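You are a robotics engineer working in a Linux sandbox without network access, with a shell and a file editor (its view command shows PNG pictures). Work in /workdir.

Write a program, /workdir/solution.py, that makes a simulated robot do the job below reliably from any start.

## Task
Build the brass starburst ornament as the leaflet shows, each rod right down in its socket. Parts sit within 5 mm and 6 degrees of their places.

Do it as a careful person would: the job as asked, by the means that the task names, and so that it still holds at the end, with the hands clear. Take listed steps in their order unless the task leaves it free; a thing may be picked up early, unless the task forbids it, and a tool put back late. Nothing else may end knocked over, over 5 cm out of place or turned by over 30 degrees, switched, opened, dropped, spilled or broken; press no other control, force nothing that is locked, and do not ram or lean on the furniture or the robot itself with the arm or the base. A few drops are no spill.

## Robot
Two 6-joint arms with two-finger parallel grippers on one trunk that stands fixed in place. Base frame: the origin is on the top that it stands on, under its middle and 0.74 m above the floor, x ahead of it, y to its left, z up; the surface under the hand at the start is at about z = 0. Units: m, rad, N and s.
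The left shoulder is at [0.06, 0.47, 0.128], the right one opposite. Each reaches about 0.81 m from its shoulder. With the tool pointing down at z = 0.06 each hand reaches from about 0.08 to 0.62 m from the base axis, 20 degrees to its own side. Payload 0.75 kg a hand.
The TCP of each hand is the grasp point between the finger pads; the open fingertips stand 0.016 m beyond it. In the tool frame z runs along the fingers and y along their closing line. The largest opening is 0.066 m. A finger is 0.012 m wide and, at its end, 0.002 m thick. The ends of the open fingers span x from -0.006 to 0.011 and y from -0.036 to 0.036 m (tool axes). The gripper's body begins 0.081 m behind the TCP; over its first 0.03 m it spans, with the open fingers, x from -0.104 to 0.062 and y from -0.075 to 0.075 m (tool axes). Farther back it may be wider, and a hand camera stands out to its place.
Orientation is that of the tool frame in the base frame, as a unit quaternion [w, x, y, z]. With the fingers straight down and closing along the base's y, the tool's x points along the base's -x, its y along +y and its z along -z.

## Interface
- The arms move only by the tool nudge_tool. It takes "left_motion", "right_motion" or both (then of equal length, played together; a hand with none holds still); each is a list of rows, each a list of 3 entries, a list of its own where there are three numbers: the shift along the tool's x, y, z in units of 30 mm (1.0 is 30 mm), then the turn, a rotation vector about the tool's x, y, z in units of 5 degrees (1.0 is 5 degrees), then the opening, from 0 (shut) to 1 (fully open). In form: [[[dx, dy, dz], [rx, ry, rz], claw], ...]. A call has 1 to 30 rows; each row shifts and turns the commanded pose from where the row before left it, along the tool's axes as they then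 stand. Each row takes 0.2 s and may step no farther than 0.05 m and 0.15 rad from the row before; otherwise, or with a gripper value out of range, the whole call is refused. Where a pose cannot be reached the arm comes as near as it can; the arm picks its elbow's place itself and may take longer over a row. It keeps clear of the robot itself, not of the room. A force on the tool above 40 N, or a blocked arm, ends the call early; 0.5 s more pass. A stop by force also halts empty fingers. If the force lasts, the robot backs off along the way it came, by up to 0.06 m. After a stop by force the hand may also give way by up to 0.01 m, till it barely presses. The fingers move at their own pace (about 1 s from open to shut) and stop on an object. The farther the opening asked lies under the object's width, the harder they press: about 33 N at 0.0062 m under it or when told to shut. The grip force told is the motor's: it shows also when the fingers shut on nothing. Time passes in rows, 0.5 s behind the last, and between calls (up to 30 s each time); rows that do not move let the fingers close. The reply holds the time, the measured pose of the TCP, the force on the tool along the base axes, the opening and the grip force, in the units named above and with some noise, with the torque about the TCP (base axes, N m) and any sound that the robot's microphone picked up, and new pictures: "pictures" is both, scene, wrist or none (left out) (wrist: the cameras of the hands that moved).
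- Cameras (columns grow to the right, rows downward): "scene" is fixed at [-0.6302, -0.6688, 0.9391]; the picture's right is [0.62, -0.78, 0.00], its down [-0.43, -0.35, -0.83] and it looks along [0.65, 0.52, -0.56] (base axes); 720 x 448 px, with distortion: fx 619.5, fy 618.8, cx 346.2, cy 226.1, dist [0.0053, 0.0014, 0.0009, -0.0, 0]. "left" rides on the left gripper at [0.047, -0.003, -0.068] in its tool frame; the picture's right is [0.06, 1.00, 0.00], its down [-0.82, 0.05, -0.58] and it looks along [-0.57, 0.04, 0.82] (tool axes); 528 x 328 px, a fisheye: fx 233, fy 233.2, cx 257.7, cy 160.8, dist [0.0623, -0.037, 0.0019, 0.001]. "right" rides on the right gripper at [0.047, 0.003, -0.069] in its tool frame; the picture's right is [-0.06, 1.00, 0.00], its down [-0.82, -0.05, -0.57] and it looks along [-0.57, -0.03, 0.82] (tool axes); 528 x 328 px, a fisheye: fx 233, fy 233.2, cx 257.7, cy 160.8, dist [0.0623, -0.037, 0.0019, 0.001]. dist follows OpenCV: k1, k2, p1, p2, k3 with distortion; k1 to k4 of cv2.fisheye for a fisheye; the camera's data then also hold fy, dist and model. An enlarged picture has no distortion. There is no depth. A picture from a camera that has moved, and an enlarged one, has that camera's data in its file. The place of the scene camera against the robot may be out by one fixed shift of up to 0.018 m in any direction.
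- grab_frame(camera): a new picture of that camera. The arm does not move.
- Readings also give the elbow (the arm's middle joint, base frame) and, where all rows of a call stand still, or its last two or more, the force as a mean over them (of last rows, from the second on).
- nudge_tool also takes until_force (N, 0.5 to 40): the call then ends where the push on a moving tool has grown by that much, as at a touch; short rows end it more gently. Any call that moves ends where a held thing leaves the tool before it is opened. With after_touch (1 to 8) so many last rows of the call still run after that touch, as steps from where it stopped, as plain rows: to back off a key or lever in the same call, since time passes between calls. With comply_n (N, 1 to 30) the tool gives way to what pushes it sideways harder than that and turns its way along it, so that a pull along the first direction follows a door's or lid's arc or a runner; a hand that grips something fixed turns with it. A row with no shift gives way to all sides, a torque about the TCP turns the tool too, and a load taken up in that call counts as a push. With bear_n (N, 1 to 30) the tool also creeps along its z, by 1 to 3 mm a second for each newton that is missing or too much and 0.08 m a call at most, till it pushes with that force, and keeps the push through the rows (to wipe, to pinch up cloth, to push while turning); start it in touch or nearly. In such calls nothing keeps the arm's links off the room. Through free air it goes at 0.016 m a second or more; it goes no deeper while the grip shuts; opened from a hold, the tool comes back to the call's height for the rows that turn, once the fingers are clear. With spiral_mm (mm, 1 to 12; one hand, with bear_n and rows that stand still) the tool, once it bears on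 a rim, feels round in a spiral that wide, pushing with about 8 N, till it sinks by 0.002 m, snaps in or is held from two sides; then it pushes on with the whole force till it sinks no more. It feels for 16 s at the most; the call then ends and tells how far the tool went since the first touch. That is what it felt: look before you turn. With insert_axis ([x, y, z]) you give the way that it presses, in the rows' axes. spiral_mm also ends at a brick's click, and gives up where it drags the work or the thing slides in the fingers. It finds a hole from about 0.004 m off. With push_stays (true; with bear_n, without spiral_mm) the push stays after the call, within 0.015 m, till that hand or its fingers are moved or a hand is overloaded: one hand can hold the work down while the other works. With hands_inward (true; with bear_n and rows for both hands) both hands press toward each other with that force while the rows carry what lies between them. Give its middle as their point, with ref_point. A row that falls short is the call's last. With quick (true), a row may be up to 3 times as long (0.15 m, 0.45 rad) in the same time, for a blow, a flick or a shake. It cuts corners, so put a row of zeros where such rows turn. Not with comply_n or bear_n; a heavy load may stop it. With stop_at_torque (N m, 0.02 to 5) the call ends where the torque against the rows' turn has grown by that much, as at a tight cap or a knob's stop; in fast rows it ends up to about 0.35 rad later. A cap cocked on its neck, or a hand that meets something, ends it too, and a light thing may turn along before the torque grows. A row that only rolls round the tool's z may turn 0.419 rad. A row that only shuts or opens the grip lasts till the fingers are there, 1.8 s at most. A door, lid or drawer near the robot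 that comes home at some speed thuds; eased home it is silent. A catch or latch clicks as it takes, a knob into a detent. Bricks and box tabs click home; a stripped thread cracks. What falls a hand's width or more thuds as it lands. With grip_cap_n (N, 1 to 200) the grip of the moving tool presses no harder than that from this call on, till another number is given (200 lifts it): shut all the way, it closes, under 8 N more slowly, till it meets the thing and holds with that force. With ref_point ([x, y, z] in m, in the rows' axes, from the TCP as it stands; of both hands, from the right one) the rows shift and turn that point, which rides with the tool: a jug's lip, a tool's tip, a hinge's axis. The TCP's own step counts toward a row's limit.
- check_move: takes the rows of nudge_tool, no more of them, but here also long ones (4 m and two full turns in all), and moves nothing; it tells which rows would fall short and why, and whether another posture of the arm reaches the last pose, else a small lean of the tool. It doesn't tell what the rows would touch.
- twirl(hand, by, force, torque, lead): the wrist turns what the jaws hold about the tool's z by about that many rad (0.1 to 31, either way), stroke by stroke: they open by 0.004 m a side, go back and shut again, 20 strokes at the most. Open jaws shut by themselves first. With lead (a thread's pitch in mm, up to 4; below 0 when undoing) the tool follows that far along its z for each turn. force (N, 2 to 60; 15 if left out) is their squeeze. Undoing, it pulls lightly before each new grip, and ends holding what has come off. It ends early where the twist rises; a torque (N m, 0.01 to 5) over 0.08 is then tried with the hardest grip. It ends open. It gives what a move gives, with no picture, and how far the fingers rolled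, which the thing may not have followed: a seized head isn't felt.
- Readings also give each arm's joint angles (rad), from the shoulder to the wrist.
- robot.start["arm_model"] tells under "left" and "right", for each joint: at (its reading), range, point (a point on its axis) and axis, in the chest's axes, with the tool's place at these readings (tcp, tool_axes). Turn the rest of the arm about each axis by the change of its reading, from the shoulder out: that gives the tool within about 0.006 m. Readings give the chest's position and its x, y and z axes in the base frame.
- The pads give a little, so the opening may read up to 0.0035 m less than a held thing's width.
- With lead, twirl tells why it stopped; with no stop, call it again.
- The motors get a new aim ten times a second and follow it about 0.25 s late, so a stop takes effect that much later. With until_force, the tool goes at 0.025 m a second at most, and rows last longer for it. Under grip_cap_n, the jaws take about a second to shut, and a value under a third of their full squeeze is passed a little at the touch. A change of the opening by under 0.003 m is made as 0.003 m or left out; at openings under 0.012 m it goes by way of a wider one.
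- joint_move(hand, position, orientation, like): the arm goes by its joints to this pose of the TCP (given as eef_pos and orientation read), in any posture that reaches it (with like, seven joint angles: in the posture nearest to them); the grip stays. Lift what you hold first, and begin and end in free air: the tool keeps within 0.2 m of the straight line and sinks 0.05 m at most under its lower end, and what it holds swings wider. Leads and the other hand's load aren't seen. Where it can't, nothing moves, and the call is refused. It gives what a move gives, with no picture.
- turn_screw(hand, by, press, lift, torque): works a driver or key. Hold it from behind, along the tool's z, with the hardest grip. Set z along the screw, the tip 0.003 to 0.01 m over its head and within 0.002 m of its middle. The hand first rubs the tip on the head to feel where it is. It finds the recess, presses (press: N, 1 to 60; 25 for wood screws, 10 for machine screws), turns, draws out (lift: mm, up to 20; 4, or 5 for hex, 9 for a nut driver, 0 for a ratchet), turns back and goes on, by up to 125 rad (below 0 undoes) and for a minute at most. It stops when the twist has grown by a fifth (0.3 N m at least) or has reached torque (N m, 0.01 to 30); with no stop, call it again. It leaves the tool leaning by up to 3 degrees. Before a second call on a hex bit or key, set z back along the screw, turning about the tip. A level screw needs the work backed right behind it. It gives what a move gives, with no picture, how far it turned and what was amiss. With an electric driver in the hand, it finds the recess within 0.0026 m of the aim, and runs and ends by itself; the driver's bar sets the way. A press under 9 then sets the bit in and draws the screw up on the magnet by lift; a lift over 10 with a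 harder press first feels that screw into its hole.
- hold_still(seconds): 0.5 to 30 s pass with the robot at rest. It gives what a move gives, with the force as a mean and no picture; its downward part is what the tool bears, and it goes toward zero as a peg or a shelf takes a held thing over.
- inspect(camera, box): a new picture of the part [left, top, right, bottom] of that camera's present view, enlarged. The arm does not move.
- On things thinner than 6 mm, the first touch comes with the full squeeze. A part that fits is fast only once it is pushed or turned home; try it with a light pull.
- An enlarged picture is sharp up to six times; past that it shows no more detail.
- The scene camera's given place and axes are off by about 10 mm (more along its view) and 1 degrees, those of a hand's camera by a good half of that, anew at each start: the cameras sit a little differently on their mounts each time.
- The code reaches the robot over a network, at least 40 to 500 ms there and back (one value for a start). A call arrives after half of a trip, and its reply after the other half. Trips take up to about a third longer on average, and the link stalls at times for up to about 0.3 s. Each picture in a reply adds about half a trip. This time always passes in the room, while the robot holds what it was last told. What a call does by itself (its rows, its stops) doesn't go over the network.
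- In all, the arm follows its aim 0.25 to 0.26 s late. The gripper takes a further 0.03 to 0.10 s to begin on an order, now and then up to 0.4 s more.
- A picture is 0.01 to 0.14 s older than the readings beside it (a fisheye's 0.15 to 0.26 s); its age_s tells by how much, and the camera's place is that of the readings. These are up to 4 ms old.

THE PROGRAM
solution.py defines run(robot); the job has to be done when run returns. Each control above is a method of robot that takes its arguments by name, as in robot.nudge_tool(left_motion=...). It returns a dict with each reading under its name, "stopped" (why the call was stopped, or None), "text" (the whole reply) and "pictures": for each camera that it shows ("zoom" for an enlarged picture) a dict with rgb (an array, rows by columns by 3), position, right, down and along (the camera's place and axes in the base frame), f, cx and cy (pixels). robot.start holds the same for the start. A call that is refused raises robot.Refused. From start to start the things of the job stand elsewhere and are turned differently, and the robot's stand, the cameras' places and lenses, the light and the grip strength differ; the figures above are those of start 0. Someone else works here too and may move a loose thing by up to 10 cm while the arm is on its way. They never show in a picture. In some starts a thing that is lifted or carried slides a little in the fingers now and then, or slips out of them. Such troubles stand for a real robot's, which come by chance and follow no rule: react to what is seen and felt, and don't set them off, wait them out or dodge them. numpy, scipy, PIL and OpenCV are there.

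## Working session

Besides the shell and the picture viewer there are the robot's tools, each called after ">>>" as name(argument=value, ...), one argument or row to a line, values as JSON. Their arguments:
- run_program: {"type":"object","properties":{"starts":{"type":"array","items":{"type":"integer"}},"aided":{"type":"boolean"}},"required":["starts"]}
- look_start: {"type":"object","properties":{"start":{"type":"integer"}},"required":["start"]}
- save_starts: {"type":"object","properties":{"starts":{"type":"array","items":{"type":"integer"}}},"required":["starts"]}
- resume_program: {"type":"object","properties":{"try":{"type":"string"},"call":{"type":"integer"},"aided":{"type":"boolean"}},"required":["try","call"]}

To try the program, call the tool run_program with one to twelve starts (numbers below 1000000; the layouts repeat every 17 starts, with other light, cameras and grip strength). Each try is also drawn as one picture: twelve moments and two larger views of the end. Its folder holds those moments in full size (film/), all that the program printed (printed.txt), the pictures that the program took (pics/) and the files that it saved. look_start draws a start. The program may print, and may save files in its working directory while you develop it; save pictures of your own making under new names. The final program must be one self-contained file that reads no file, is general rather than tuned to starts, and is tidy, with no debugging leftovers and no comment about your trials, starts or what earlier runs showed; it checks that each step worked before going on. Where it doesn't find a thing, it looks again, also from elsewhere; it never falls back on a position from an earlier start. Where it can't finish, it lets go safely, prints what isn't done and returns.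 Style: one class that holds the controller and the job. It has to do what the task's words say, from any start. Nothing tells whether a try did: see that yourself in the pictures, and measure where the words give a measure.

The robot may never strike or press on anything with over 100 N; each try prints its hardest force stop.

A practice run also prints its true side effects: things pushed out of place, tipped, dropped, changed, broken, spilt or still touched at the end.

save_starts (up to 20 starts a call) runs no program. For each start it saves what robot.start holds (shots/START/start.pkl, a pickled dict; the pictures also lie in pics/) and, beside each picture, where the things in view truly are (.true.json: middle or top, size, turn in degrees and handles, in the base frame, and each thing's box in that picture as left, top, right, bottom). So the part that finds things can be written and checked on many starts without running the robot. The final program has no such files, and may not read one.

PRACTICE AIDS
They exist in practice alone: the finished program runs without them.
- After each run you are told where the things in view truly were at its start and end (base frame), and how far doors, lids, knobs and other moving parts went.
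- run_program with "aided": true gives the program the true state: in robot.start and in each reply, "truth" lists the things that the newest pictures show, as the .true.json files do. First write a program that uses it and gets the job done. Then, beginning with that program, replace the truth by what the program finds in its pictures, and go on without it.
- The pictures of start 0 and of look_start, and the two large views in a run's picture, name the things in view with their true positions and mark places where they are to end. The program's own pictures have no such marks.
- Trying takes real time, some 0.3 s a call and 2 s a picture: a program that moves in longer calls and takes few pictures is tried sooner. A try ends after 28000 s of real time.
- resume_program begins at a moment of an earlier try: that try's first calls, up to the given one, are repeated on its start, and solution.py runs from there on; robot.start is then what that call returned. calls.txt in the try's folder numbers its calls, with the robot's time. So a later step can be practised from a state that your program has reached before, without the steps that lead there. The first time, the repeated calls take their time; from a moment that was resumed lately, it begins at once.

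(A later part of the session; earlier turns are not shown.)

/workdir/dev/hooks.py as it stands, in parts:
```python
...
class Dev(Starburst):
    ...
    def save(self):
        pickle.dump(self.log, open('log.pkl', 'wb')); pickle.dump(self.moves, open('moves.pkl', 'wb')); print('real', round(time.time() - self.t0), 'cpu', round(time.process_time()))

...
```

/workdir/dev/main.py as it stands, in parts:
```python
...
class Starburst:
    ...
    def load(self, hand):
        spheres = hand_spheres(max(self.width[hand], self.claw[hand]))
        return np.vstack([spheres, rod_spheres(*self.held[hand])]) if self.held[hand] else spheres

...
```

```bash
cd /workdir; grep -n "def \|^class " solution.py | head -200
```

```text
65:def unit(v):
70:def turn(v):
74:def turn_of(R):
78:def spin(axis, angle):
89:def pose(R=np.eye(3), p=(0, 0, 0)):
95:def inv(T):
99:def apply(T, X):
103:def shifted(T, offset):
109:def between(A, B, step=0.01):
116:def frame(z, x_hint=(0.83, 0.55, 0.1)):
123:def ring(axis, n):
129:def cylinder(origin, axis, length, radius):
133:def capsule(a, b, radius):
137:def moved_solids(T, solids):
141:def ray_hits(X, eye, cylinders):
157:def gaps(centres, radii, capsules):
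167:def box_gaps(centres, radii, place, half):
173:def peaks(score, spacing, count):
179:def steep(excess):
186:def shoulder(hand):
190:def chain(hand, q):
203:def forward(hand, q):
207:def backward(hand, T):
230:def hand_spheres(width):
234:def finger_corners(side, width):
249:def rod_solid(T, kind, pad=0.0):
255:def rod_capsules(T, kind):
260:def rod_spheres(T, kind):
265:def seated(socket):
270:def standing(kind, x, y):
275:def lying(kind, middle, heading):
286:def grip_of(slant, point=GRIP_POINT, station=HEAD_LENGTH / 2):
292:def slant_of(grip):
297:def station_of(grip):
302:def swung(grip, angles, station=HEAD_LENGTH / 2):
310:def girth(grip):
315:def is_flat(rod):
319:def opening_for(rod, grip):
323:def lift_of(rod, T):
330:def hands_for(rod):
336:def edge(X, along, out, sign=0.0):
341:def moved_edges(T, E):
345:def side_outline(eye, origin, axis, radius, stations):
353:def end_outline(eye, centre, axis, radius, fillet, n):
362:def stand_outline(eye, filled, others):
389:def rod_outline(eye, shown, others=()):
403:def leaflet_outline():
410:def finger_outline(width):
419:def behind_fingers(eye, X, width, pad=0.001):
434:def view_of(picture, blur=0.8):
446:def project(view, Y):
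458:def in_view(view, px, margin=3):
462:def sample(image, px):
468:def trace(view, T, E):
478:def contrast(view, px, n, sign, offsets):
487:def measure(view, T, E, sigma):
500:def doubt(angle, place):
505:def fit(view, outline, T, prior, information, sigmas):
525:def evidence(view, T, E):
537:def support(view, T, E, least=1):
543:def hunt(view, outline, guesses, reach, keep):
572:def sweep(view, camera, E, xs, ys):
586:def likely_tips(view, mount, grip, kind):
606:def top_view(view, camera, xs, ys, height):
616:def streaks(view, camera, place, solids, boxes):
637:def crossings(first, second, length):
649:def fit_jointly(sights, T):
660:def likeness(sight, T):
669:def triangulate(sights, length, known):
681:class Starburst:
684:    def __init__(self, robot):
700:    def forget(self):
712:    def read(self, reply):
723:    def place_of(picture):
727:    def errors(self, hand, state=None):
731:    def tool(self, hand, q=None, state=None):
735:    def joints(self, hand, T):
743:    def camera(self, hand, state=None):
746:    def stand(self, state=None):
750:    def doubt_stand(self):
755:    def learn(self, hand, seen, information):
757:        def miss(state):
777:    def play(self, hand, poses, **options):
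796:    def has_lost(self, hand):
800:    def sag(hand, q):
805:    def follow(self, hand, path, rest=0, **options):
815:    def glide(self, hand, T, step=0.01, **options):
819:    def settle(self, hand, T, point, within, axis=UP, tries=8):
833:    def set_claw(self, hand, width, **options):
839:    def obstacles(self, hand, ignore=None, arms=True):
856:    def clearance(self, hand, q, spheres, obstacles, low=False):
871:    def take_turn(self, hand):
877:    def load(self, hand):
881:    def travel(self, hand, T):
890:        def leg(a, b, step):
894:        def route(corners, step):
897:        def rate(corners):
904:        def lifted(height):
911:        def bent(corners):
929:    def home(hand):
934:    def glance(self, camera, blur=0.8):
938:    def zoom(self, hand, points, margin):
947:    def unhidden(self, hand, T, E):
952:    def calibrate_camera(self, hand):
965:        def agreement(T):
975:    def stand_edges(self, hand, filled):
977:        def outline(T):
985:    def zoom_on_hub(self, hand, S, margin=6):
989:    def match_stand(self, hand, view, guesses, reach, information):
993:        def crown(T):
1009:    def see_stand(self, hand, margin=6, reach=110):
1025:    def lookouts(self, hand, target, distance, tilts, aside=0.0):
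1040:    def look_anew(self, hand, poses, eyes):
1049:    def stand_candidates(self, near):
1061:    def find_stand(self, hand):
1084:    def calibrate_arm(self, hand):
1097:    def open_view(self, hand, blur):
1108:    def find_leaflet(self, hand):
1128:    def rod_edges(self, hand, shown, others=()):
1132:        def outline(T):
1138:    def fit_rod(view, outline, guess, information, reach=0):
1149:    def head_kind(view, T, shown):
1159:    def spot_standing(self, hand, middle):
1175:    def survey(self, hand):
1201:    def known_solids(self, pad):
1210:    def scan(self, kind, place, distance, tilts, eyes):
1225:    def examine(self, kind, sight, place):
1240:    def search(self, kind, centre, radius, tilts):
1261:    def see_socket(self, hand, view, S, socket, least=0.6):
1267:        def outline(T):
1271:        def worth(T):
1285:    def review(self):
1309:    def empty(self, kind):
1312:    def lacking(self, kind):
1315:    def restock(self, kind):
1332:    def grasp(self, hand, rod, grip, like=None):
1354:    def approach(self, hand, socket, grip, filled, rod=None):
1371:    def way(self, rod, socket, filled):
1382:    def choose(self, kind):
1394:    def pick(self, hand, rod, grip, like=None):
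1430:    def move_to_open(self, rod):
1440:    def see_held(self, hand, swing):
1447:        def upper(T, share=0.6):
1465:    def confirm_held(self, hand):
1471:        def outline(T):
1486:    def lay_down(self, hand):
1513:    def gate(self, hand, hover, axis):
1533:    def feed(self, hand, hole, lead):
1543:        def tip_place():
1546:        def lower(goals, step, enough, aside, lead=0):
1569:    def insert(self, hand):
1598:    def release(self, hand, S, socket):
1611:    def prepare(self):
1633:    def step(self):
1670:    def persist(self, task, tries):
1681:    def withdraw(self):
1689:    def build(self):
1696:def run(robot):
```

```bash
cd /workdir; python3 - <<'E'
from PIL import Image, ImageDraw
names=['032_scene','036_zoom','039_zoom','044_zoom','045_scene','046_left','049_zoom','053_zoom','058_zoom']
W,H=426,300
S=Image.new('RGB',(W*3,H*3))
for i,n in enumerate(names):
    im=Image.open(f'runs/024_start2041/pics/{n}.png').convert('RGB'); im.thumbnail((W,H))
    ImageDraw.Draw(im).text((4,4),n,fill=(255,255,0))
    S.paste(im,((i%3)*W,(i//3)*H))
S.save('dev/v.png')
E
sed -n 1605,1700p solution.py
```

```text
        lift = self.see_socket(hand, view, S, socket, 0.35)
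        if lift is None or lift > 0.007:
            self.review()

    # The job

    def prepare(self):
        """Parks the arms, calibrates their cameras and joints, and finds the stand, the leaflet and the rods."""
        if self.stand_known:
            self.travel(self.working, self.home(self.working))
        self.forget()
        for hand in SIDE:
            T = self.home(hand)
            x, y, z, w = Rotation.from_matrix(T[:3, :3]).as_quat()
            reply = self.read(self.robot.joint_move(hand=hand, position=T[:3, 3].tolist(), orientation=[w, x, y, z],
                                                    like=np.insert(backward(hand, T)[0], 2, 0).tolist()))
            self.command[hand] = forward(hand, self.q[hand]) if reply["stopped"] else T
        for hand in SIDE:
            self.calibrate_camera(hand)
        self.find_stand("left")
        for hand in SIDE:
            self.take_turn(hand)
            self.calibrate_arm(hand)
            if "leaflet" not in self.boxes:
                self.find_leaflet(hand)
            self.survey(hand)
        self.prepared = True

    def step(self):
        """Does whatever is due next. Tells whether anything was."""
        hand = self.working
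        kind = next((kind for kind in LENGTH if self.empty(kind)), None)
        if self.vain_searches == SEARCHES:
            return False
        if not self.prepared:
            self.prepare()
        elif self.has_lost(hand):
            self.held[hand], self.fallen = None, apply(self.tool(hand) @ self.held[hand][0], UP * 0.05)
        elif self.stand_moved:
            try:
                self.find_stand(OTHER[hand])
                if self.filled:
                    self.review()
            finally:
                self.take_turn(hand)
        elif self.held[hand]:
            if self.width[hand] < 0.01 or self.held[hand][1] != kind or not self.insert(hand):
                self.lay_down(hand)
                raise RuntimeError("the rod would not go in as it was held")
        elif kind and self.lacking(kind):
            self.restock(kind)
        elif kind:
            rod, self.target = self.choose(kind)
            cost, hand, grip, hover = self.way(rod, self.target, self.filled)
            if rod.rest == "table" and cost > AWKWARD:
                self.move_to_open(rod)
                raise RuntimeError("a fallen rod had to be moved into the open first")
            self.pick(hand, rod, grip, self.joints(hand, hover)[0])
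            self.see_held(hand, 0)
        elif not self.reviewed:
            self.review()
        else:
            return False
        return True

    def persist(self, task, tries):
        """Repeats a task until it has nothing left to do, or has failed so many times."""
        for _ in range(tries):
            try:
                while task():
                    pass
                return
            except (RuntimeError, ValueError, self.robot.Refused) as trouble:
                print("Setback:", trouble)
                self.read(self.robot.hold_still(seconds=0.5))

    def withdraw(self):
        """Lays down whatever is still held, and parks the working hand."""
        hand = self.working
        if self.held[hand] and not self.has_lost(hand):
            self.lay_down(hand)
        self.held[hand], self.claw[hand] = None, FULL_OPENING
        self.travel(hand, self.home(hand))

    def build(self):
        self.persist(self.step, SETBACKS)
        self.persist(self.withdraw, 4)
        missing = [f"{len(self.empty(kind))} {kind}-tipped" for kind in LENGTH if self.empty(kind)]
        print(f"Not done: {', '.join(missing)} rod(s) not set." if missing else "Done: all 13 rods are set.")


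def run(robot):
    Starburst(robot).build()
```

View /workdir/dev/v.png

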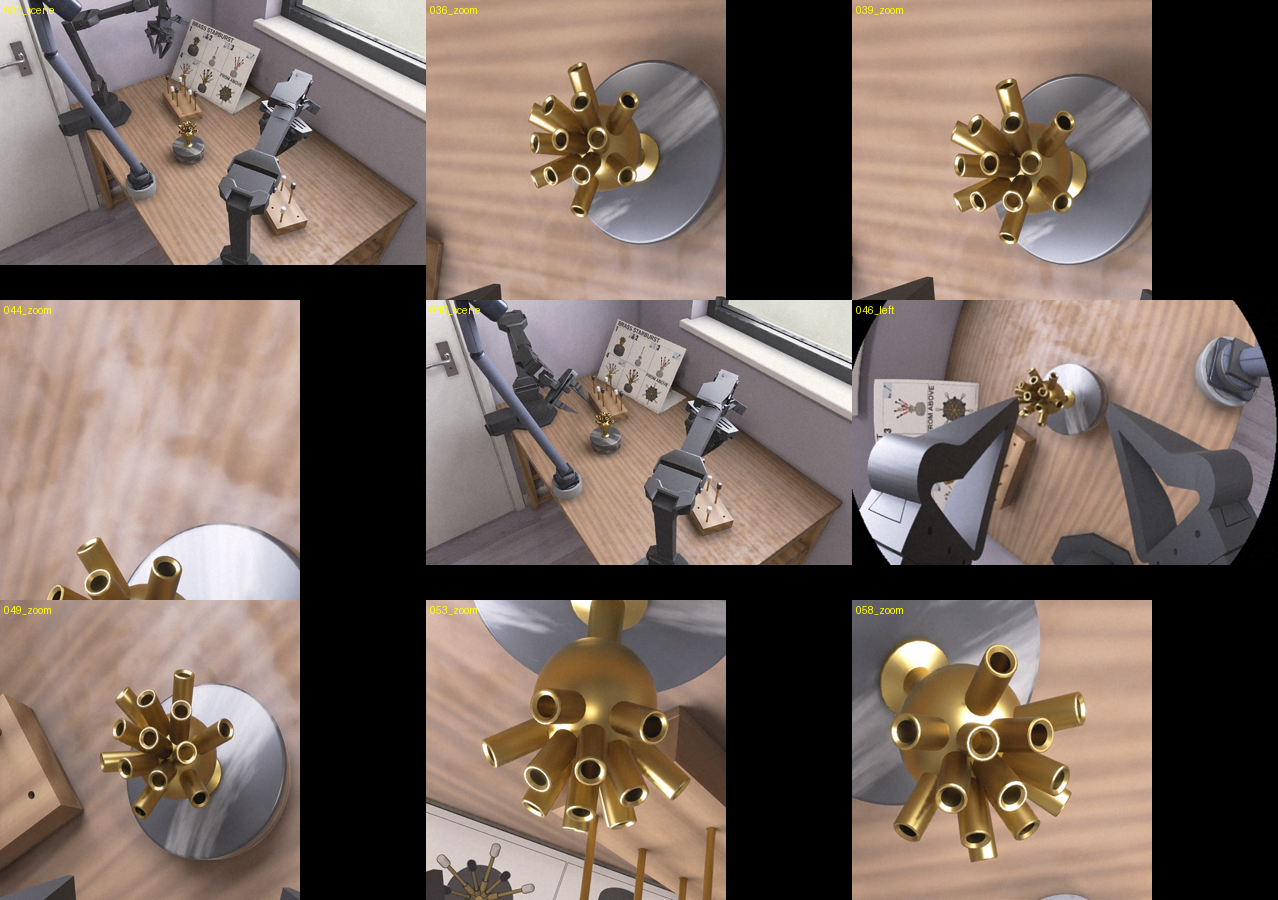

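```bash
cd /workdir; grep -n "hold_still" runs/024_start2041/calls.txt; cat dev/rep.py; sed -n 770,835p solution.py
```

```text
587:587 859.5 s hold_still
748:748 1149.3 s hold_still
exec(open('ld.py').read())
M=pickle.load(open('/workdir/runs/019_start11/moves.pkl','rb'))
i=[k for k,m in enumerate(M) if 50<m[0]<51.5][0]
hand=M[i][1]; last=forward(hand,M[i-1][3][-1]); rows=[]
print(M[i-1][0],M[i][0],M[i][5],len(M[i][3]))
for goal in forward(hand,M[i][3]):
    for T in between(last,goal,.033):
        st=inv(last)@T; rows.append([(st[:3,3]/.03).tolist(),(np.degrees(turn_of(st))/5).tolist(),0.05/0.066]); last=T
print(len(rows))
open('../solution.py','w').write(f'''
import cv2, numpy as np
ROWS={rows!r}
def run(robot):
    for k in range(0,len(ROWS),3):
        r=robot.nudge_tool(left_motion=ROWS[k:k+3],pictures="scene")
        print(k,r["time_s"],np.round(r["left_eef_pos"],3),np.round(r["left_force"]),[list(t.values())[1:3] for t in r["truth"] if "stand" in t["name"]])
''')
            x = self.state + gain @ (r + J @ (x - self.state))
        self.state = x
        self.covariance = self.covariance - gain @ J @ self.covariance
        self.covariance = (self.covariance + self.covariance.T) / 2

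    # Moving

    def play(self, hand, poses, **options):
        """Sends the commanded poses as rows."""
        rows, ends, last = [], [], self.command[hand]
        for goal in poses:
            for T in between(last, goal, 0.033):
                step = inv(last) @ T
                rows.append([(step[:3, 3] / 0.03).tolist(), (np.degrees(turn_of(step)) / 5).tolist(),
                             self.claw[hand] / FULL_OPENING])
                ends.append(T)
                last = T
        for i in range(0, len(rows), 30):
            reply = self.read(self.robot.nudge_tool(**{hand + "_motion": rows[i:i + 30]}, **options))
            if reply["stopped"]:
                self.command[hand] = forward(hand, self.q[hand])
                raise RuntimeError(reply["stopped"])
            self.command[hand] = ends[min(i + 30, len(rows)) - 1]
            if self.has_lost(hand):
                raise RuntimeError("the rod slipped out of the fingers")

    def has_lost(self, hand):
        return self.held[hand] is not None and self.width[hand] < 0.002

    @staticmethod
    def sag(hand, q):
        _, wrist, T = chain(hand, q)
        lever = np.linalg.norm((wrist + 0.08 * T[..., :3, 2] - shoulder(hand))[..., :2], axis=-1)
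        return np.array([0, 0.0, -0.009, 0, -0.0015, 0]) + np.multiply.outer(lever, [0, -0.04, 0, 0, 0, 0])

    def follow(self, hand, path, rest=0, **options):
        """Runs through joint readings, leading each joint by its sag and its friction."""
        path = np.atleast_2d(path)
        steps = np.diff(np.vstack([self.q[hand], path]), axis=0)
        lead, aims = np.zeros(6), []
        for q, step in zip(path, steps):
            lead = np.clip(lead + step / 0.002, -1, 1)
            aims.append(q + self.sag(hand, q) + self.trim[hand] + lead * FRICTION_BAND)
        self.play(hand, forward(hand, np.array(aims + aims[-1:] * rest)), **options)

    def glide(self, hand, T, step=0.01, **options):
        """Moves the tool in a straight line."""
        self.follow(hand, self.joints(hand, between(self.tool(hand), T, step))[0], **options)

    def settle(self, hand, T, point, within, axis=UP, tries=8):
        """Corrects until a point of the tool is this near its place across the axis. Gives what is left."""
        for i in range(tries + 1):
            now = self.tool(hand)
            off = apply(T, point) - apply(now, point)
            along = off @ T[:3, :3] @ axis
            across = np.sqrt(max(off @ off - along ** 2, 0))
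            if i == tries or (across < within and abs(along) < 3 * within
                              and np.linalg.norm(turn_of(inv(now) @ T)) < 0.012):
                return across
            goal = self.joints(hand, T)[0]
            self.follow(hand, goal)
            self.trim[hand] = np.clip(self.trim[hand] + 0.5 * (goal - self.q[hand]), -MOST_TRIM, MOST_TRIM)

    def set_claw(self, hand, width, **options):
        self.claw[hand] = width
        self.play(hand, [self.command[hand]] * 3, **options)
```

```bash
cd /workdir; sed -n 1328,1606p solution.py
```

```text
            raise RuntimeError(f"a {kind}-tipped rod is nowhere to be seen")

    # Choosing a way

    def grasp(self, hand, rod, grip, like=None):
        """The best way to take a rod with this grip, with the wrist about like this: its cost, and the tool's pose."""
        flat, opening = is_flat(rod), opening_for(rod, grip)
        grasps, cost = rod.pose @ ROLLS @ inv(grip), np.zeros(len(ROLLS))
        if flat:
            # The fingertips stop at the surface under the rod, and have to reach past its axis.
            station = station_of(grip)
            floor = apply(rod.pose, UP * station)[2] - np.interp(station, (HEAD_LENGTH, rod.shown), (HEAD_R, SHAFT_R))
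            tips = np.vstack([finger_corners(side, opening)[1:4] for side in (1, -1)])
            lowest = (grasps[:, 2, :3] @ tips.T).min(1) + grasps[:, 2, 3]
            back = np.maximum(floor - 0.0003 - lowest, 0) / np.maximum(-grasps[:, 2, 2], 0.01)
            grasps = shifted(grasps, -back[:, None] * grasps[:, :3, 2])
            cost = 3 * steep(8 * (back - 0.0036)) + 1000 * back
        lifted = shifted(grasps, lift_of(rod, rod.pose))
        q, spare = self.joints(hand, np.array([grasps, grasps @ pose(p=-0.045 * UP), lifted]))
        gap = self.clearance(hand, q, hand_spheres(opening), self.obstacles(hand, rod, False), flat).min(0)
        cost += steep(0.01 - spare.min(0)) + 1000 * (spare.min(0) < 0) + steep(0.014 - gap)
        if like is not None:
            cost += 0.2 * np.linalg.norm((q[0] - like) * [0, 0, 0, 1, 1, 0.5], axis=1)
        best = np.argmin(cost)
        return cost[best], grasps[best]

    def approach(self, hand, socket, grip, filled, rod=None):
        """The best way to bring a rod to a socket with this grip: its cost, and the tool's pose over the socket."""
        S = self.stand()
        obstacles = np.vstack([self.obstacles(hand, rod, False)]
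                              + [rod_capsules(S @ seated(i), KINDS[i]) for i in filled - self.filled])
        solids = np.vstack([STAND_SOLID[-1:]] + [rod_solid(seated(i), KINDS[i], 0.002) for i in filled])
        mouth = np.outer(MOUTH + np.linspace(-0.005, 0.015, 5), AXES[socket])
        down = S @ seated(socket) @ ROLLS @ inv(grip)
        hover = shifted(down, S[:3, :3] @ AXES[socket] * (MOUTH + HOVER - SEAT))
        q, spare = self.joints(hand, np.array([down, hover]))
        gap = self.clearance(hand, q, hand_spheres(NEAR_OPENING), obstacles).min(0)
        eyes = apply(inv(S), (hover @ self.mount[hand])[:, :3, 3])
        hidden = np.array([ray_hits(mouth, eye, solids).any(1).mean() for eye in eyes])
        cost = steep(0.016 - spare.min(0)) + steep(0.016 - gap) + 2 * hidden + 0.05 * (q[1][:, [3, 5]] ** 2).sum(1)
        best = np.argmin(cost)
        return cost[best], hover[best]

    def way(self, rod, socket, filled):
        """The best way to bring a rod to a socket: its cost, the hand, the grip and the pose over the socket."""
        flat, ways = is_flat(rod), []
        for hand in hands_for(rod):
            for slant in LYING_SLANTS if flat else SLANTS[rod.kind]:
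                grip = grip_of(slant, TIP_GRIP_POINT if flat else GRIP_POINT)
                cost, hover = self.approach(hand, socket, grip, filled, rod)
                cost += self.grasp(hand, rod, grip)[0] + min((slant / 18) ** 2, 2.5 + abs(slant) / 30)
                ways.append((cost, hand, grip, hover))
        return min(ways, key=lambda way: way[0])

    def choose(self, kind):
        """Pairs a ring's rods with its empty sockets. Gives the pair to do next: stray rods and hard sockets first."""
        sockets = self.empty(kind)
        rods = sorted((rod for rod in self.stock if rod.kind == kind), key=lambda rod: -rod.share)[:len(sockets)]
        ways = [[self.way(rod, i, self.filled | set(sockets) - {i}) for i in sockets] for rod in rods]
        costs = np.array([[way[0] for way in row] for row in ways])
        i, j = max(zip(*linear_sum_assignment(costs)),
                   key=lambda p: (rods[p[0]].rest not in SIDE, ways[p[0]][p[1]][1] == self.working, costs[p]))
        return rods[i], sockets[j]

    # Taking a rod

    def pick(self, hand, rod, grip, like=None):
        """Takes a rod, looking twice on the way down, and lifts it."""
        flat, stray, opening = is_flat(rod), rod.rest == "table", opening_for(rod, grip)
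        cost, grasp = self.grasp(hand, rod, grip, like)
        self.take_turn(hand)
        if cost < HOPELESS:
            self.claw[hand] = opening
            self.travel(hand, grasp @ pose(p=-0.045 * UP))
        self.stock = [other for other in self.stock if other is not rod]
        self.fallen, self.reviewed = apply(rod.pose, UP * 0.05) if stray else None, False
        if cost >= HOPELESS:
            raise RuntimeError("there is no room to take the rod")
        seen, grip = rod.pose, inv(grasp) @ rod.pose
        try:
            for back, reach in ((0.012, 170), (0.004 * flat, 20)):
                view = self.zoom(hand, apply(seen, np.outer([0, rod.shown], UP)), 42 if reach > 20 else 28)
                outline, camera = self.rod_edges(hand, rod.shown), self.camera(hand)
                score, T = self.fit_rod(view, outline, inv(camera) @ seen, doubt(1.2, 0.004), reach)
                seen = camera @ T
                if score < 0.5 or abs(seen[2, 3] - rod.pose[2, 3]) > (0.02 if stray else 0.012):
                    raise RuntimeError("the rod is not where it was")
                grasp = pose(frame(seen[:3, 2], rod.pose[:3, 0]), seen[:3, 3]) @ inv(grip)
                self.glide(hand, grasp @ pose(p=-back * UP))
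            self.settle(hand, grasp @ pose(p=-back * UP), GRIP_POINT, 0.0007, tries=4 if flat else 8)
            if flat:
                self.glide(hand, grasp @ pose(p=0.0007 * UP), 0.002)
            self.set_claw(hand, 0.0)
            if not -0.004 < self.width[hand] - girth(grip) < 0.0025:
                raise RuntimeError("the fingers missed the rod")
        except RuntimeError:
            self.claw[hand] = opening
            self.glide(hand, grasp @ pose(p=-0.045 * UP), 0.004)
            raise
        self.held[hand], self.fallen = (swung(inv(self.tool(hand)) @ seen, 0), rod.kind), None
        self.glide(hand, shifted(self.tool(hand), lift_of(rod, seen)), 0.005)

    def move_to_open(self, rod):
        """Takes a rod that lies awkwardly by whatever part the fingers can get at, and lays it where there is room."""
        grips = [grip_of(slant, TIP_GRIP_POINT, station) for slant in ODD_SLANTS
                 for station in (HEAD_LENGTH / 2, *np.arange(0.034, rod.shown - 0.012, 0.012)[:20 * (abs(slant) > 60)])]
        holds = [(hand, grip) for hand in hands_for(rod) for grip in grips
                 if gaps(BODY[:, :3], BODY[:, 3], rod_capsules(grip, rod.kind)).min() > 0.008]
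        hand, grip = min(holds, key=lambda hold: self.grasp(hold[0], rod, hold[1])[0])
        self.pick(hand, rod, grip)
        self.lay_down(hand)

    def see_held(self, hand, swing):
        """Measures how the rod lies in the fingers, having swung by up to so many degrees. Tells if that worked."""
        (before, kind), mount = self.held[hand], self.mount[hand]
        length, limits = LENGTH[kind], swung(before, np.radians([-swing - 7, 0, swing + 7]))
        view = self.zoom(hand, apply(self.tool(hand), [apply(T, UP * s) for T in limits for s in (0, length)]), 22)
        whole, fits = self.rod_edges(hand, length), [(-1, before)]

        def upper(T, share=0.6):
            E = whole(T)
            return E[E[:, 2] <= max(share * length, HEAD_LENGTH)]

        for start in swung(before, np.radians(np.arange(-swing, swing + 1, 10))):
            _, rough = self.fit_rod(view, upper, inv(mount) @ start, doubt(2, 0.002), 60 if swing else 0)
            for clearness, grip in likely_tips(view, mount, mount @ rough, kind):
                T, _ = fit(view, whole, inv(mount) @ grip, inv(mount) @ grip, doubt(1, 0.0015), (3, 2, 1.5, 1.5, 1.5))
                # The farther the tip is from where it was, the plainer the picture has to show it.
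                moved = np.linalg.norm(apply(inv(before) @ mount @ T, UP * length)[:2])
                needed = np.interp(moved, (0.0015, 0.003, 0.008, 0.02), (0.7, 0.9, 0.9, 1.1))
                shown = support(view, T, upper(T, 0), 25) + 0.4 * min(clearness / 3, 1)
                fits.append((shown - needed, swung(mount @ T, 0)))
        score, grip = max(fits, key=lambda f: f[0])
        if score > 0:
            self.held[hand] = grip, kind
        return score > 0

    def confirm_held(self, hand):
        """Checks that the rod has not slid since it was measured, and takes in its sideways lean."""
        (grip, kind), mount = self.held[hand], self.mount[hand]
        view = self.zoom(hand, apply(self.tool(hand) @ grip, np.outer([0, LENGTH[kind]], UP)), 22)
        whole = self.rod_edges(hand, LENGTH[kind])

        def outline(T):
            E = whole(T)
            return E[E[:, 2] < LENGTH[kind] - 0.004]

        T = inv(mount) @ grip
        lean = np.r_[T[:3, 0], 0, 0, 0]
        information = np.linalg.inv(np.linalg.inv(doubt(0.03, 0.0001)) + np.outer(lean, lean) * 0.02 ** 2)
        T, _ = fit(view, outline, T, T, information, (4, 3, 2, 1.5, 1.5))
        E = outline(T)
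        swings = [slant_of(other) - slant_of(grip) for _, other in likely_tips(view, mount, mount @ T, kind)]
        if support(view, T, E[E[:, 2] <= HEAD_LENGTH]) < 0.3 or min(np.abs(swings), default=1) > np.radians(0.4):
            return False
        self.held[hand] = swung(mount @ T, 0), kind
        return True

    def lay_down(self, hand):
        """Lays the held rod on a free part of the table: its far end touches first, then trails until all is down."""
        grip, kind = self.held[hand]
        slant = slant_of(grip)
        level = np.clip(slant, *np.radians((-118, -58) if slant < 0.1 else (66, 118)))
        flat = swung(grip, level - slant, station_of(grip))
        height = LENGTH[kind] * np.sin(min(abs(level - slant) + 0.2, np.pi / 2)) + 0.02
        rods = np.array([lying(kind, np.array([x, y * SIDE[hand]]), heading) for x in np.arange(0.12, 0.5, 0.04)
                         for y in np.arange(-0.12, 0.25, 0.04) for heading in np.arange(12) * np.pi / 6])
        ends = shifted(rods @ pose(spin(2, np.pi * (level > 0))) @ inv(flat), 0.005 * UP)
        run = 1.4 * height * rods[:, :3, 2] * [1, 1, 0] * np.sign(np.cos(slant))
        ramp = np.array([shifted(ends, k * (run + height * UP)) for k in (1, 0.5, 0)] + [shifted(ends, run)])
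        q, spare = self.joints(hand, ramp)
        spheres = np.vstack([hand_spheres(NEAR_OPENING), rod_spheres(flat, kind)])
        gap = self.clearance(hand, q, spheres, self.obstacles(hand), True).min(0)
        room = gaps(rods[:, :3, 3], 0, self.obstacles(hand, arms=False))
        cost = steep(0.02 - spare[:3].min(0)) + steep(0.02 - gap) - 10 * np.minimum(room, 0.12)
        best = min(np.argsort(cost)[:120:4], key=lambda i: cost[i] + min(self.way(
            Rod(kind=kind, pose=rods[i], shown=LENGTH[kind], rest="table"), self.target, self.filled)[0], TOO_TIGHT))
        self.travel(hand, ramp[0, best])
        self.glide(hand, ends[best], 0.005)
        self.set_claw(hand, NEAR_OPENING)
        self.held[hand], self.fallen = None, apply(rods[best], UP * 0.05)
        self.glide(hand, shifted(self.tool(hand), 0.06 * UP))

    # Setting a rod

    def gate(self, hand, hover, axis):
        """A roomy pose near the hover pose that shows the whole hub, and the rod's tip clear of it."""
        S, (grip, kind), n = self.stand(), self.held[hand], 3000
        spread = self.random.uniform(0, 1, (n, 1))
        poses = np.tile(hover, (n, 1, 1))
        poses[:, :3, :3] = turn(0.45 * spread * self.random.normal(size=(n, 3))) @ hover[:3, :3]
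        poses[:, :3, 3] += 0.02 * (axis + UP) + (0.03 + 0.04 * spread) * self.random.normal(size=(n, 3))
        q, spare = self.joints(hand, poses)
        gap = self.clearance(hand, q, self.load(hand), self.obstacles(hand))
        cameras = poses @ self.mount[hand]
        hub = np.einsum("nij,ni->nj", cameras[:, :3, :3], S[:3, 3] - cameras[:, :3, 3])
        px = project(self.lens[hand], hub)
        sight = unit(apply(inv(self.mount[hand]) @ grip, UP * LENGTH[kind]))
        cost = (np.linalg.norm((q - self.joints(hand, hover)[0]) * [2, 2, 2, 1, 1, 0.5], axis=1)
                + 1000 * np.maximum(0.004 - spare, 0) + 150 * np.maximum(0.03 - gap, 0)
                + 0.05 * np.maximum(abs(px - [self.lens[hand]["cx"], 75]) - [130, 35], 0).sum(1)
                + 50 * np.maximum(0.05 - np.linalg.norm(np.cross(hub, sight), axis=1), 0))
        best = np.argmin(cost)
        return poses[best]

    def feed(self, hand, hole, lead):
        """Brings the held rod's tip into a hole (origin in its mouth, z outward) and down to its floor, or out again.

        The first stroke is aimed aside by lead. Gives whether the rod is down, and how far that stroke went astray.
        """
        (grip, kind), trim, depth = self.held[hand], self.trim[hand], MOUTH - SEAT
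        axis, tip = hole[:3, 2], apply(grip, UP * LENGTH[kind])
        flush = pose(frame(-axis, (self.tool(hand) @ grip)[:3, 0]), hole[:3, 3] + axis * LENGTH[kind]) @ inv(grip)
        down, strays = False, []

        def tip_place():
            return apply(inv(hole) @ self.tool(hand), tip)

        def lower(goals, step, enough, aside, lead=0):
            for goal in goals:
                self.glide(hand, shifted(flush, axis * goal + lead), step)
                x, y, z = tip_place()
                strays.append(hole[:3, :2] @ [x, y])
                if np.hypot(x, y) > aside:
                    return False
                if z < enough:
                    return True
            return z < enough + 0.0018

        try:
            self.settle(hand, shifted(flush, axis * 0.007), tip, 0.0015, grip[:3, 2])
            off = self.settle(hand, shifted(flush, axis * 0.0035), tip, 0.0006, grip[:3, 2], 14)
            if off < 0.0013 and lower((-0.004, -0.006, -0.008, -0.01), 0.002, -0.0045, 0.0025, lead):
                lower((-depth / 2, 0.004 - depth), 0.003, -depth, 0.004)
                down = lower(-depth - np.array([0.002, 0.0035, 0.005]), 0.003, 0.0012 - depth, 0.004)
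        finally:
            if not down:
                self.trim[hand] = trim
                self.glide(hand, shifted(self.tool(hand), axis * max(HOVER - tip_place()[2], 0.003)), 0.004)
        return down, strays[0] if strays else np.zeros(3)

    def insert(self, hand):
        """Sets the held rod in its socket and lets go. Tells whether it got that far."""
        kind, misses, lead = self.held[hand][1], 0, np.zeros(3)
        for _ in range(7):
            ways = {i: self.approach(hand, i, self.held[hand][0], self.filled) for i in self.empty(kind)}
            socket = self.target = min(ways, key=lambda i: ways[i][0] + 20 * (i != self.target))
            if ways[socket][0] > TOO_TIGHT:
                return False
            self.travel(hand, self.gate(hand, ways[socket][1], self.stand()[:3, :3] @ AXES[socket]))
            if self.see_stand(hand) is None and self.see_stand(hand, 25) is None:
                self.stand_moved = True
                raise RuntimeError("the stand is not where it was")
            if not (self.see_held(hand, 0) or self.see_held(hand, 30)):
                continue
            cost, hover = self.approach(hand, socket, self.held[hand][0], self.filled)
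            if cost > TOO_TIGHT:
                continue
            self.travel(hand, hover)
            S = self.see_stand(hand, reach=0)
            if S is None or not self.confirm_held(hand):
                continue
            hole = S @ pose(frame(AXES[socket]), AXES[socket] * MOUTH)
            down, stray = self.feed(hand, hole @ pose(p=0.0013 * (misses > 2) * ring(UP, 4)[misses % 4]), lead)
            if down:
                self.release(hand, S, socket)
                return True
            misses, lead = misses + 1, np.clip(lead - 0.6 * stray, -0.002, 0.002)
        return False

    def release(self, hand, S, socket):
        """Lets go of a rod in its socket, draws back and looks whether it has stayed down."""
        self.set_claw(hand, NEAR_OPENING)
        self.held[hand] = None
        self.filled.add(socket)
        self.glide(hand, shifted(self.tool(hand), S[:3, :3] @ AXES[socket] * 0.032))
        view = self.zoom(hand, apply(S, [seated(socket)[:3, 3], AXES[socket] * MOUTH]), 28)
        lift = self.see_socket(hand, view, S, socket, 0.35)
        if lift is None or lift > 0.007:
```

```bash
cd /workdir; sed -n 715,775p runs/024_start2041/calls.txt | tr '\n' ';'; echo; python3 - <<'E'
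import json,glob
for f in sorted(glob.glob('runs/024_start2041/pics/*.json'), key=lambda f:int(f.split('/')[-1].split('_')[0])):
    d=json.load(open(f)); 
    n=int(f.split('/')[-1].split('_')[0])
    if n>880: print(f.split('/')[-1], [round(x,3) for x in d.get('position',[0,0,0])], [round(x,2) for x in d.get('along',[0,0,0])], {k:v for k,v in d.items() if 'time' in k})
E
cat runs/024_start2041/pics/000_left.json
```

```text
715 1105.6 s inspect;716 1106.0 s inspect;717 1107.5 s nudge_tool;718 1107.7 s inspect;719 1108.1 s inspect;720 1110.1 s nudge_tool;721 1110.3 s inspect;722 1110.7 s inspect;723 1112.2 s nudge_tool;724 1112.4 s inspect;725 1112.8 s inspect;726 1113.8 s nudge_tool;727 1114.7 s nudge_tool;728 1115.7 s nudge_tool;729 1116.6 s nudge_tool;730 1118.1 s nudge_tool;731 1119.2 s nudge_tool;732 1120.5 s nudge_tool;733 1121.8 s nudge_tool;734 1122.9 s nudge_tool;735 1124.7 s nudge_tool;736 1126.2 s nudge_tool;737 1126.4 s inspect;738 1131.0 s nudge_tool;739 1137.8 s nudge_tool;740 1139.9 s nudge_tool;741 1140.1 s inspect;742 1142.0 s nudge_tool;743 1142.2 s inspect;744 1143.9 s nudge_tool;745 1144.8 s nudge_tool;746 1146.0 s nudge_tool;747 1148.1 s nudge_tool;748 1149.3 s hold_still;749 1153.0 s nudge_tool;750 1153.2 s inspect;751 1153.6 s inspect;752 1160.2 s nudge_tool;753 1160.4 s inspect;754 1160.8 s inspect;755 1166.9 s nudge_tool;756 1167.1 s inspect;757 1167.5 s inspect;758 1173.5 s nudge_tool;759 1173.7 s inspect;760 1174.1 s inspect;761 1179.1 s nudge_tool;762 1179.3 s inspect;763 1179.7 s inspect;764 1187.0 s nudge_tool;765 1187.2 s inspect;766 1195.2 s nudge_tool;767 1199.1 s nudge_tool;768 1199.3 s inspect;769 1206.7 s nudge_tool;770 1206.9 s inspect;771 1215.5 s nudge_tool;772 1222.3 s nudge_tool;773 1223.6 s nudge_tool;774 1223.8 s inspect;775 1225.7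 s nudge_tool;
897_zoom.json [0.267, -0.035, 0.229] [0.19, 0.83, -0.53] {}
899_zoom.json [0.257, -0.089, 0.337] [0.16, 0.87, -0.46] {}
900_zoom.json [0.257, -0.089, 0.337] [0.16, 0.87, -0.46] {}
902_zoom.json [0.066, 0.026, 0.393] [0.79, 0.29, -0.54] {}
903_zoom.json [0.066, 0.026, 0.393] [0.79, 0.29, -0.54] {}
905_zoom.json [0.121, -0.098, 0.31] [0.3, 0.95, -0.14] {}
906_zoom.json [0.121, -0.098, 0.31] [0.3, 0.95, -0.14] {}
909_zoom.json [0.178, -0.007, 0.429] [-0.06, 0.36, -0.93] {}
910_zoom.json [0.178, -0.007, 0.429] [-0.06, 0.36, -0.93] {}
{"position": [0.2633, 0.1685, 0.309], "right": [-0.0535, 0.9984, 0.0156], "down": [0.8255, 0.0356, 0.5632], "along": [0.5618, 0.043, -0.8262], "f": 233.0, "cx": 257.7, "cy": 160.8, "fy": 233.2, "dist": [0.0623, -0.037, 0.0019, 0.001], "model": "fisheye", "age_s": 0.247}
```

```bash
cd /workdir; python3 - <<'E'
import json,glob
fs=sorted(glob.glob('runs/024_start2041/pics/*.json'), key=lambda f:int(f.split('/')[-1].split('_')[0]))
calls=[l.split() for l in open('runs/024_start2041/calls.txt')]
pic=[c for c in calls if c[3] in('inspect','grab_frame')]
fs=[f for f in fs if not f.split('/')[-1].startswith('000')]
print(len(fs),len(pic))
for f,c in list(zip(fs,pic))[-12:]:
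    print(f,c)
E
ls runs/024_start2041/pics | tail -4
```

```text
219 219
runs/024_start2041/pics/876_zoom.json ['818', '1288.7', 's', 'inspect']
runs/024_start2041/pics/878_zoom.json ['820', '1290.5', 's', 'inspect']
runs/024_start2041/pics/879_zoom.json ['821', '1291.0', 's', 'inspect']
runs/024_start2041/pics/897_zoom.json ['839', '1310.5', 's', 'inspect']
runs/024_start2041/pics/899_zoom.json ['841', '1313.6', 's', 'inspect']
runs/024_start2041/pics/900_zoom.json ['842', '1314.0', 's', 'inspect']
runs/024_start2041/pics/902_zoom.json ['844', '1320.3', 's', 'inspect']
runs/024_start2041/pics/903_zoom.json ['845', '1320.7', 's', 'inspect']
runs/024_start2041/pics/905_zoom.json ['847', '1327.4', 's', 'inspect']
runs/024_start2041/pics/906_zoom.json ['848', '1327.9', 's', 'inspect']
runs/024_start2041/pics/909_zoom.json ['851', '1337.3', 's', 'inspect']
runs/024_start2041/pics/910_zoom.json ['852', '1337.7', 's', 'inspect']
909_zoom.json
909_zoom.png
910_zoom.json
910_zoom.png
```

```bash
cd /workdir; python3 - <<'E'
import json,glob
from PIL import Image, ImageDraw
fs=sorted(glob.glob('runs/024_start2041/pics/*.json'), key=lambda f:int(f.split('/')[-1].split('_')[0]))
calls=[l.split() for l in open('runs/024_start2041/calls.txt')]
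pic=[c for c in calls if c[3] in('inspect','grab_frame')]
fs=[f for f in fs if not f.split('/')[-1].startswith('000')]
sel=[(f,c) for f,c in zip(fs,pic) if int(c[0]) in (737,741,743,765,768,770,774,776,778)]
W,H=426,330
S=Image.new('RGB',(W*3,H*3))
for i,(f,c) in enumerate(sel):
    d=json.load(open(f)); print(c,f,d['position'],d['along'])
    im=Image.open(f.replace('.json','.png')).convert('RGB'); im.thumbnail((W,H))
    ImageDraw.Draw(im).text((4,4),c[0],fill=(255,255,0))
    S.paste(im,((i%3)*W,(i//3)*H))
S.save('dev/v.png')
E
```

```text
['737', '1126.4', 's', 'inspect'] runs/024_start2041/pics/792_zoom.json [0.2799, 0.2587, 0.2673] [0.018, -0.3597, -0.9329]
['741', '1140.1', 's', 'inspect'] runs/024_start2041/pics/796_zoom.json [0.4177, -0.3157, 0.2103] [-0.593, 0.1205, -0.7962]
['743', '1142.2', 's', 'inspect'] runs/024_start2041/pics/798_zoom.json [0.419, -0.3143, 0.1903] [-0.5842, 0.1246, -0.802]
['765', '1187.2', 's', 'inspect'] runs/024_start2041/pics/821_zoom.json [0.2405, -0.307, 0.381] [0.4849, -0.0615, -0.8724]
['768', '1199.3', 's', 'inspect'] runs/024_start2041/pics/824_zoom.json [0.3798, -0.4912, 0.3131] [-0.5594, 0.4496, -0.6964]
['770', '1206.9', 's', 'inspect'] runs/024_start2041/pics/826_zoom.json [0.4607, -0.2351, 0.3511] [-0.6, -0.2672, -0.7541]
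['774', '1223.8', 's', 'inspect'] runs/024_start2041/pics/831_zoom.json [0.4284, -0.2971, 0.2156] [-0.5636, 0.1142, -0.8181]
['776', '1225.9', 's', 'inspect'] runs/024_start2041/pics/833_zoom.json [0.4279, -0.2969, 0.1829] [-0.5756, 0.1136, -0.8098]
```

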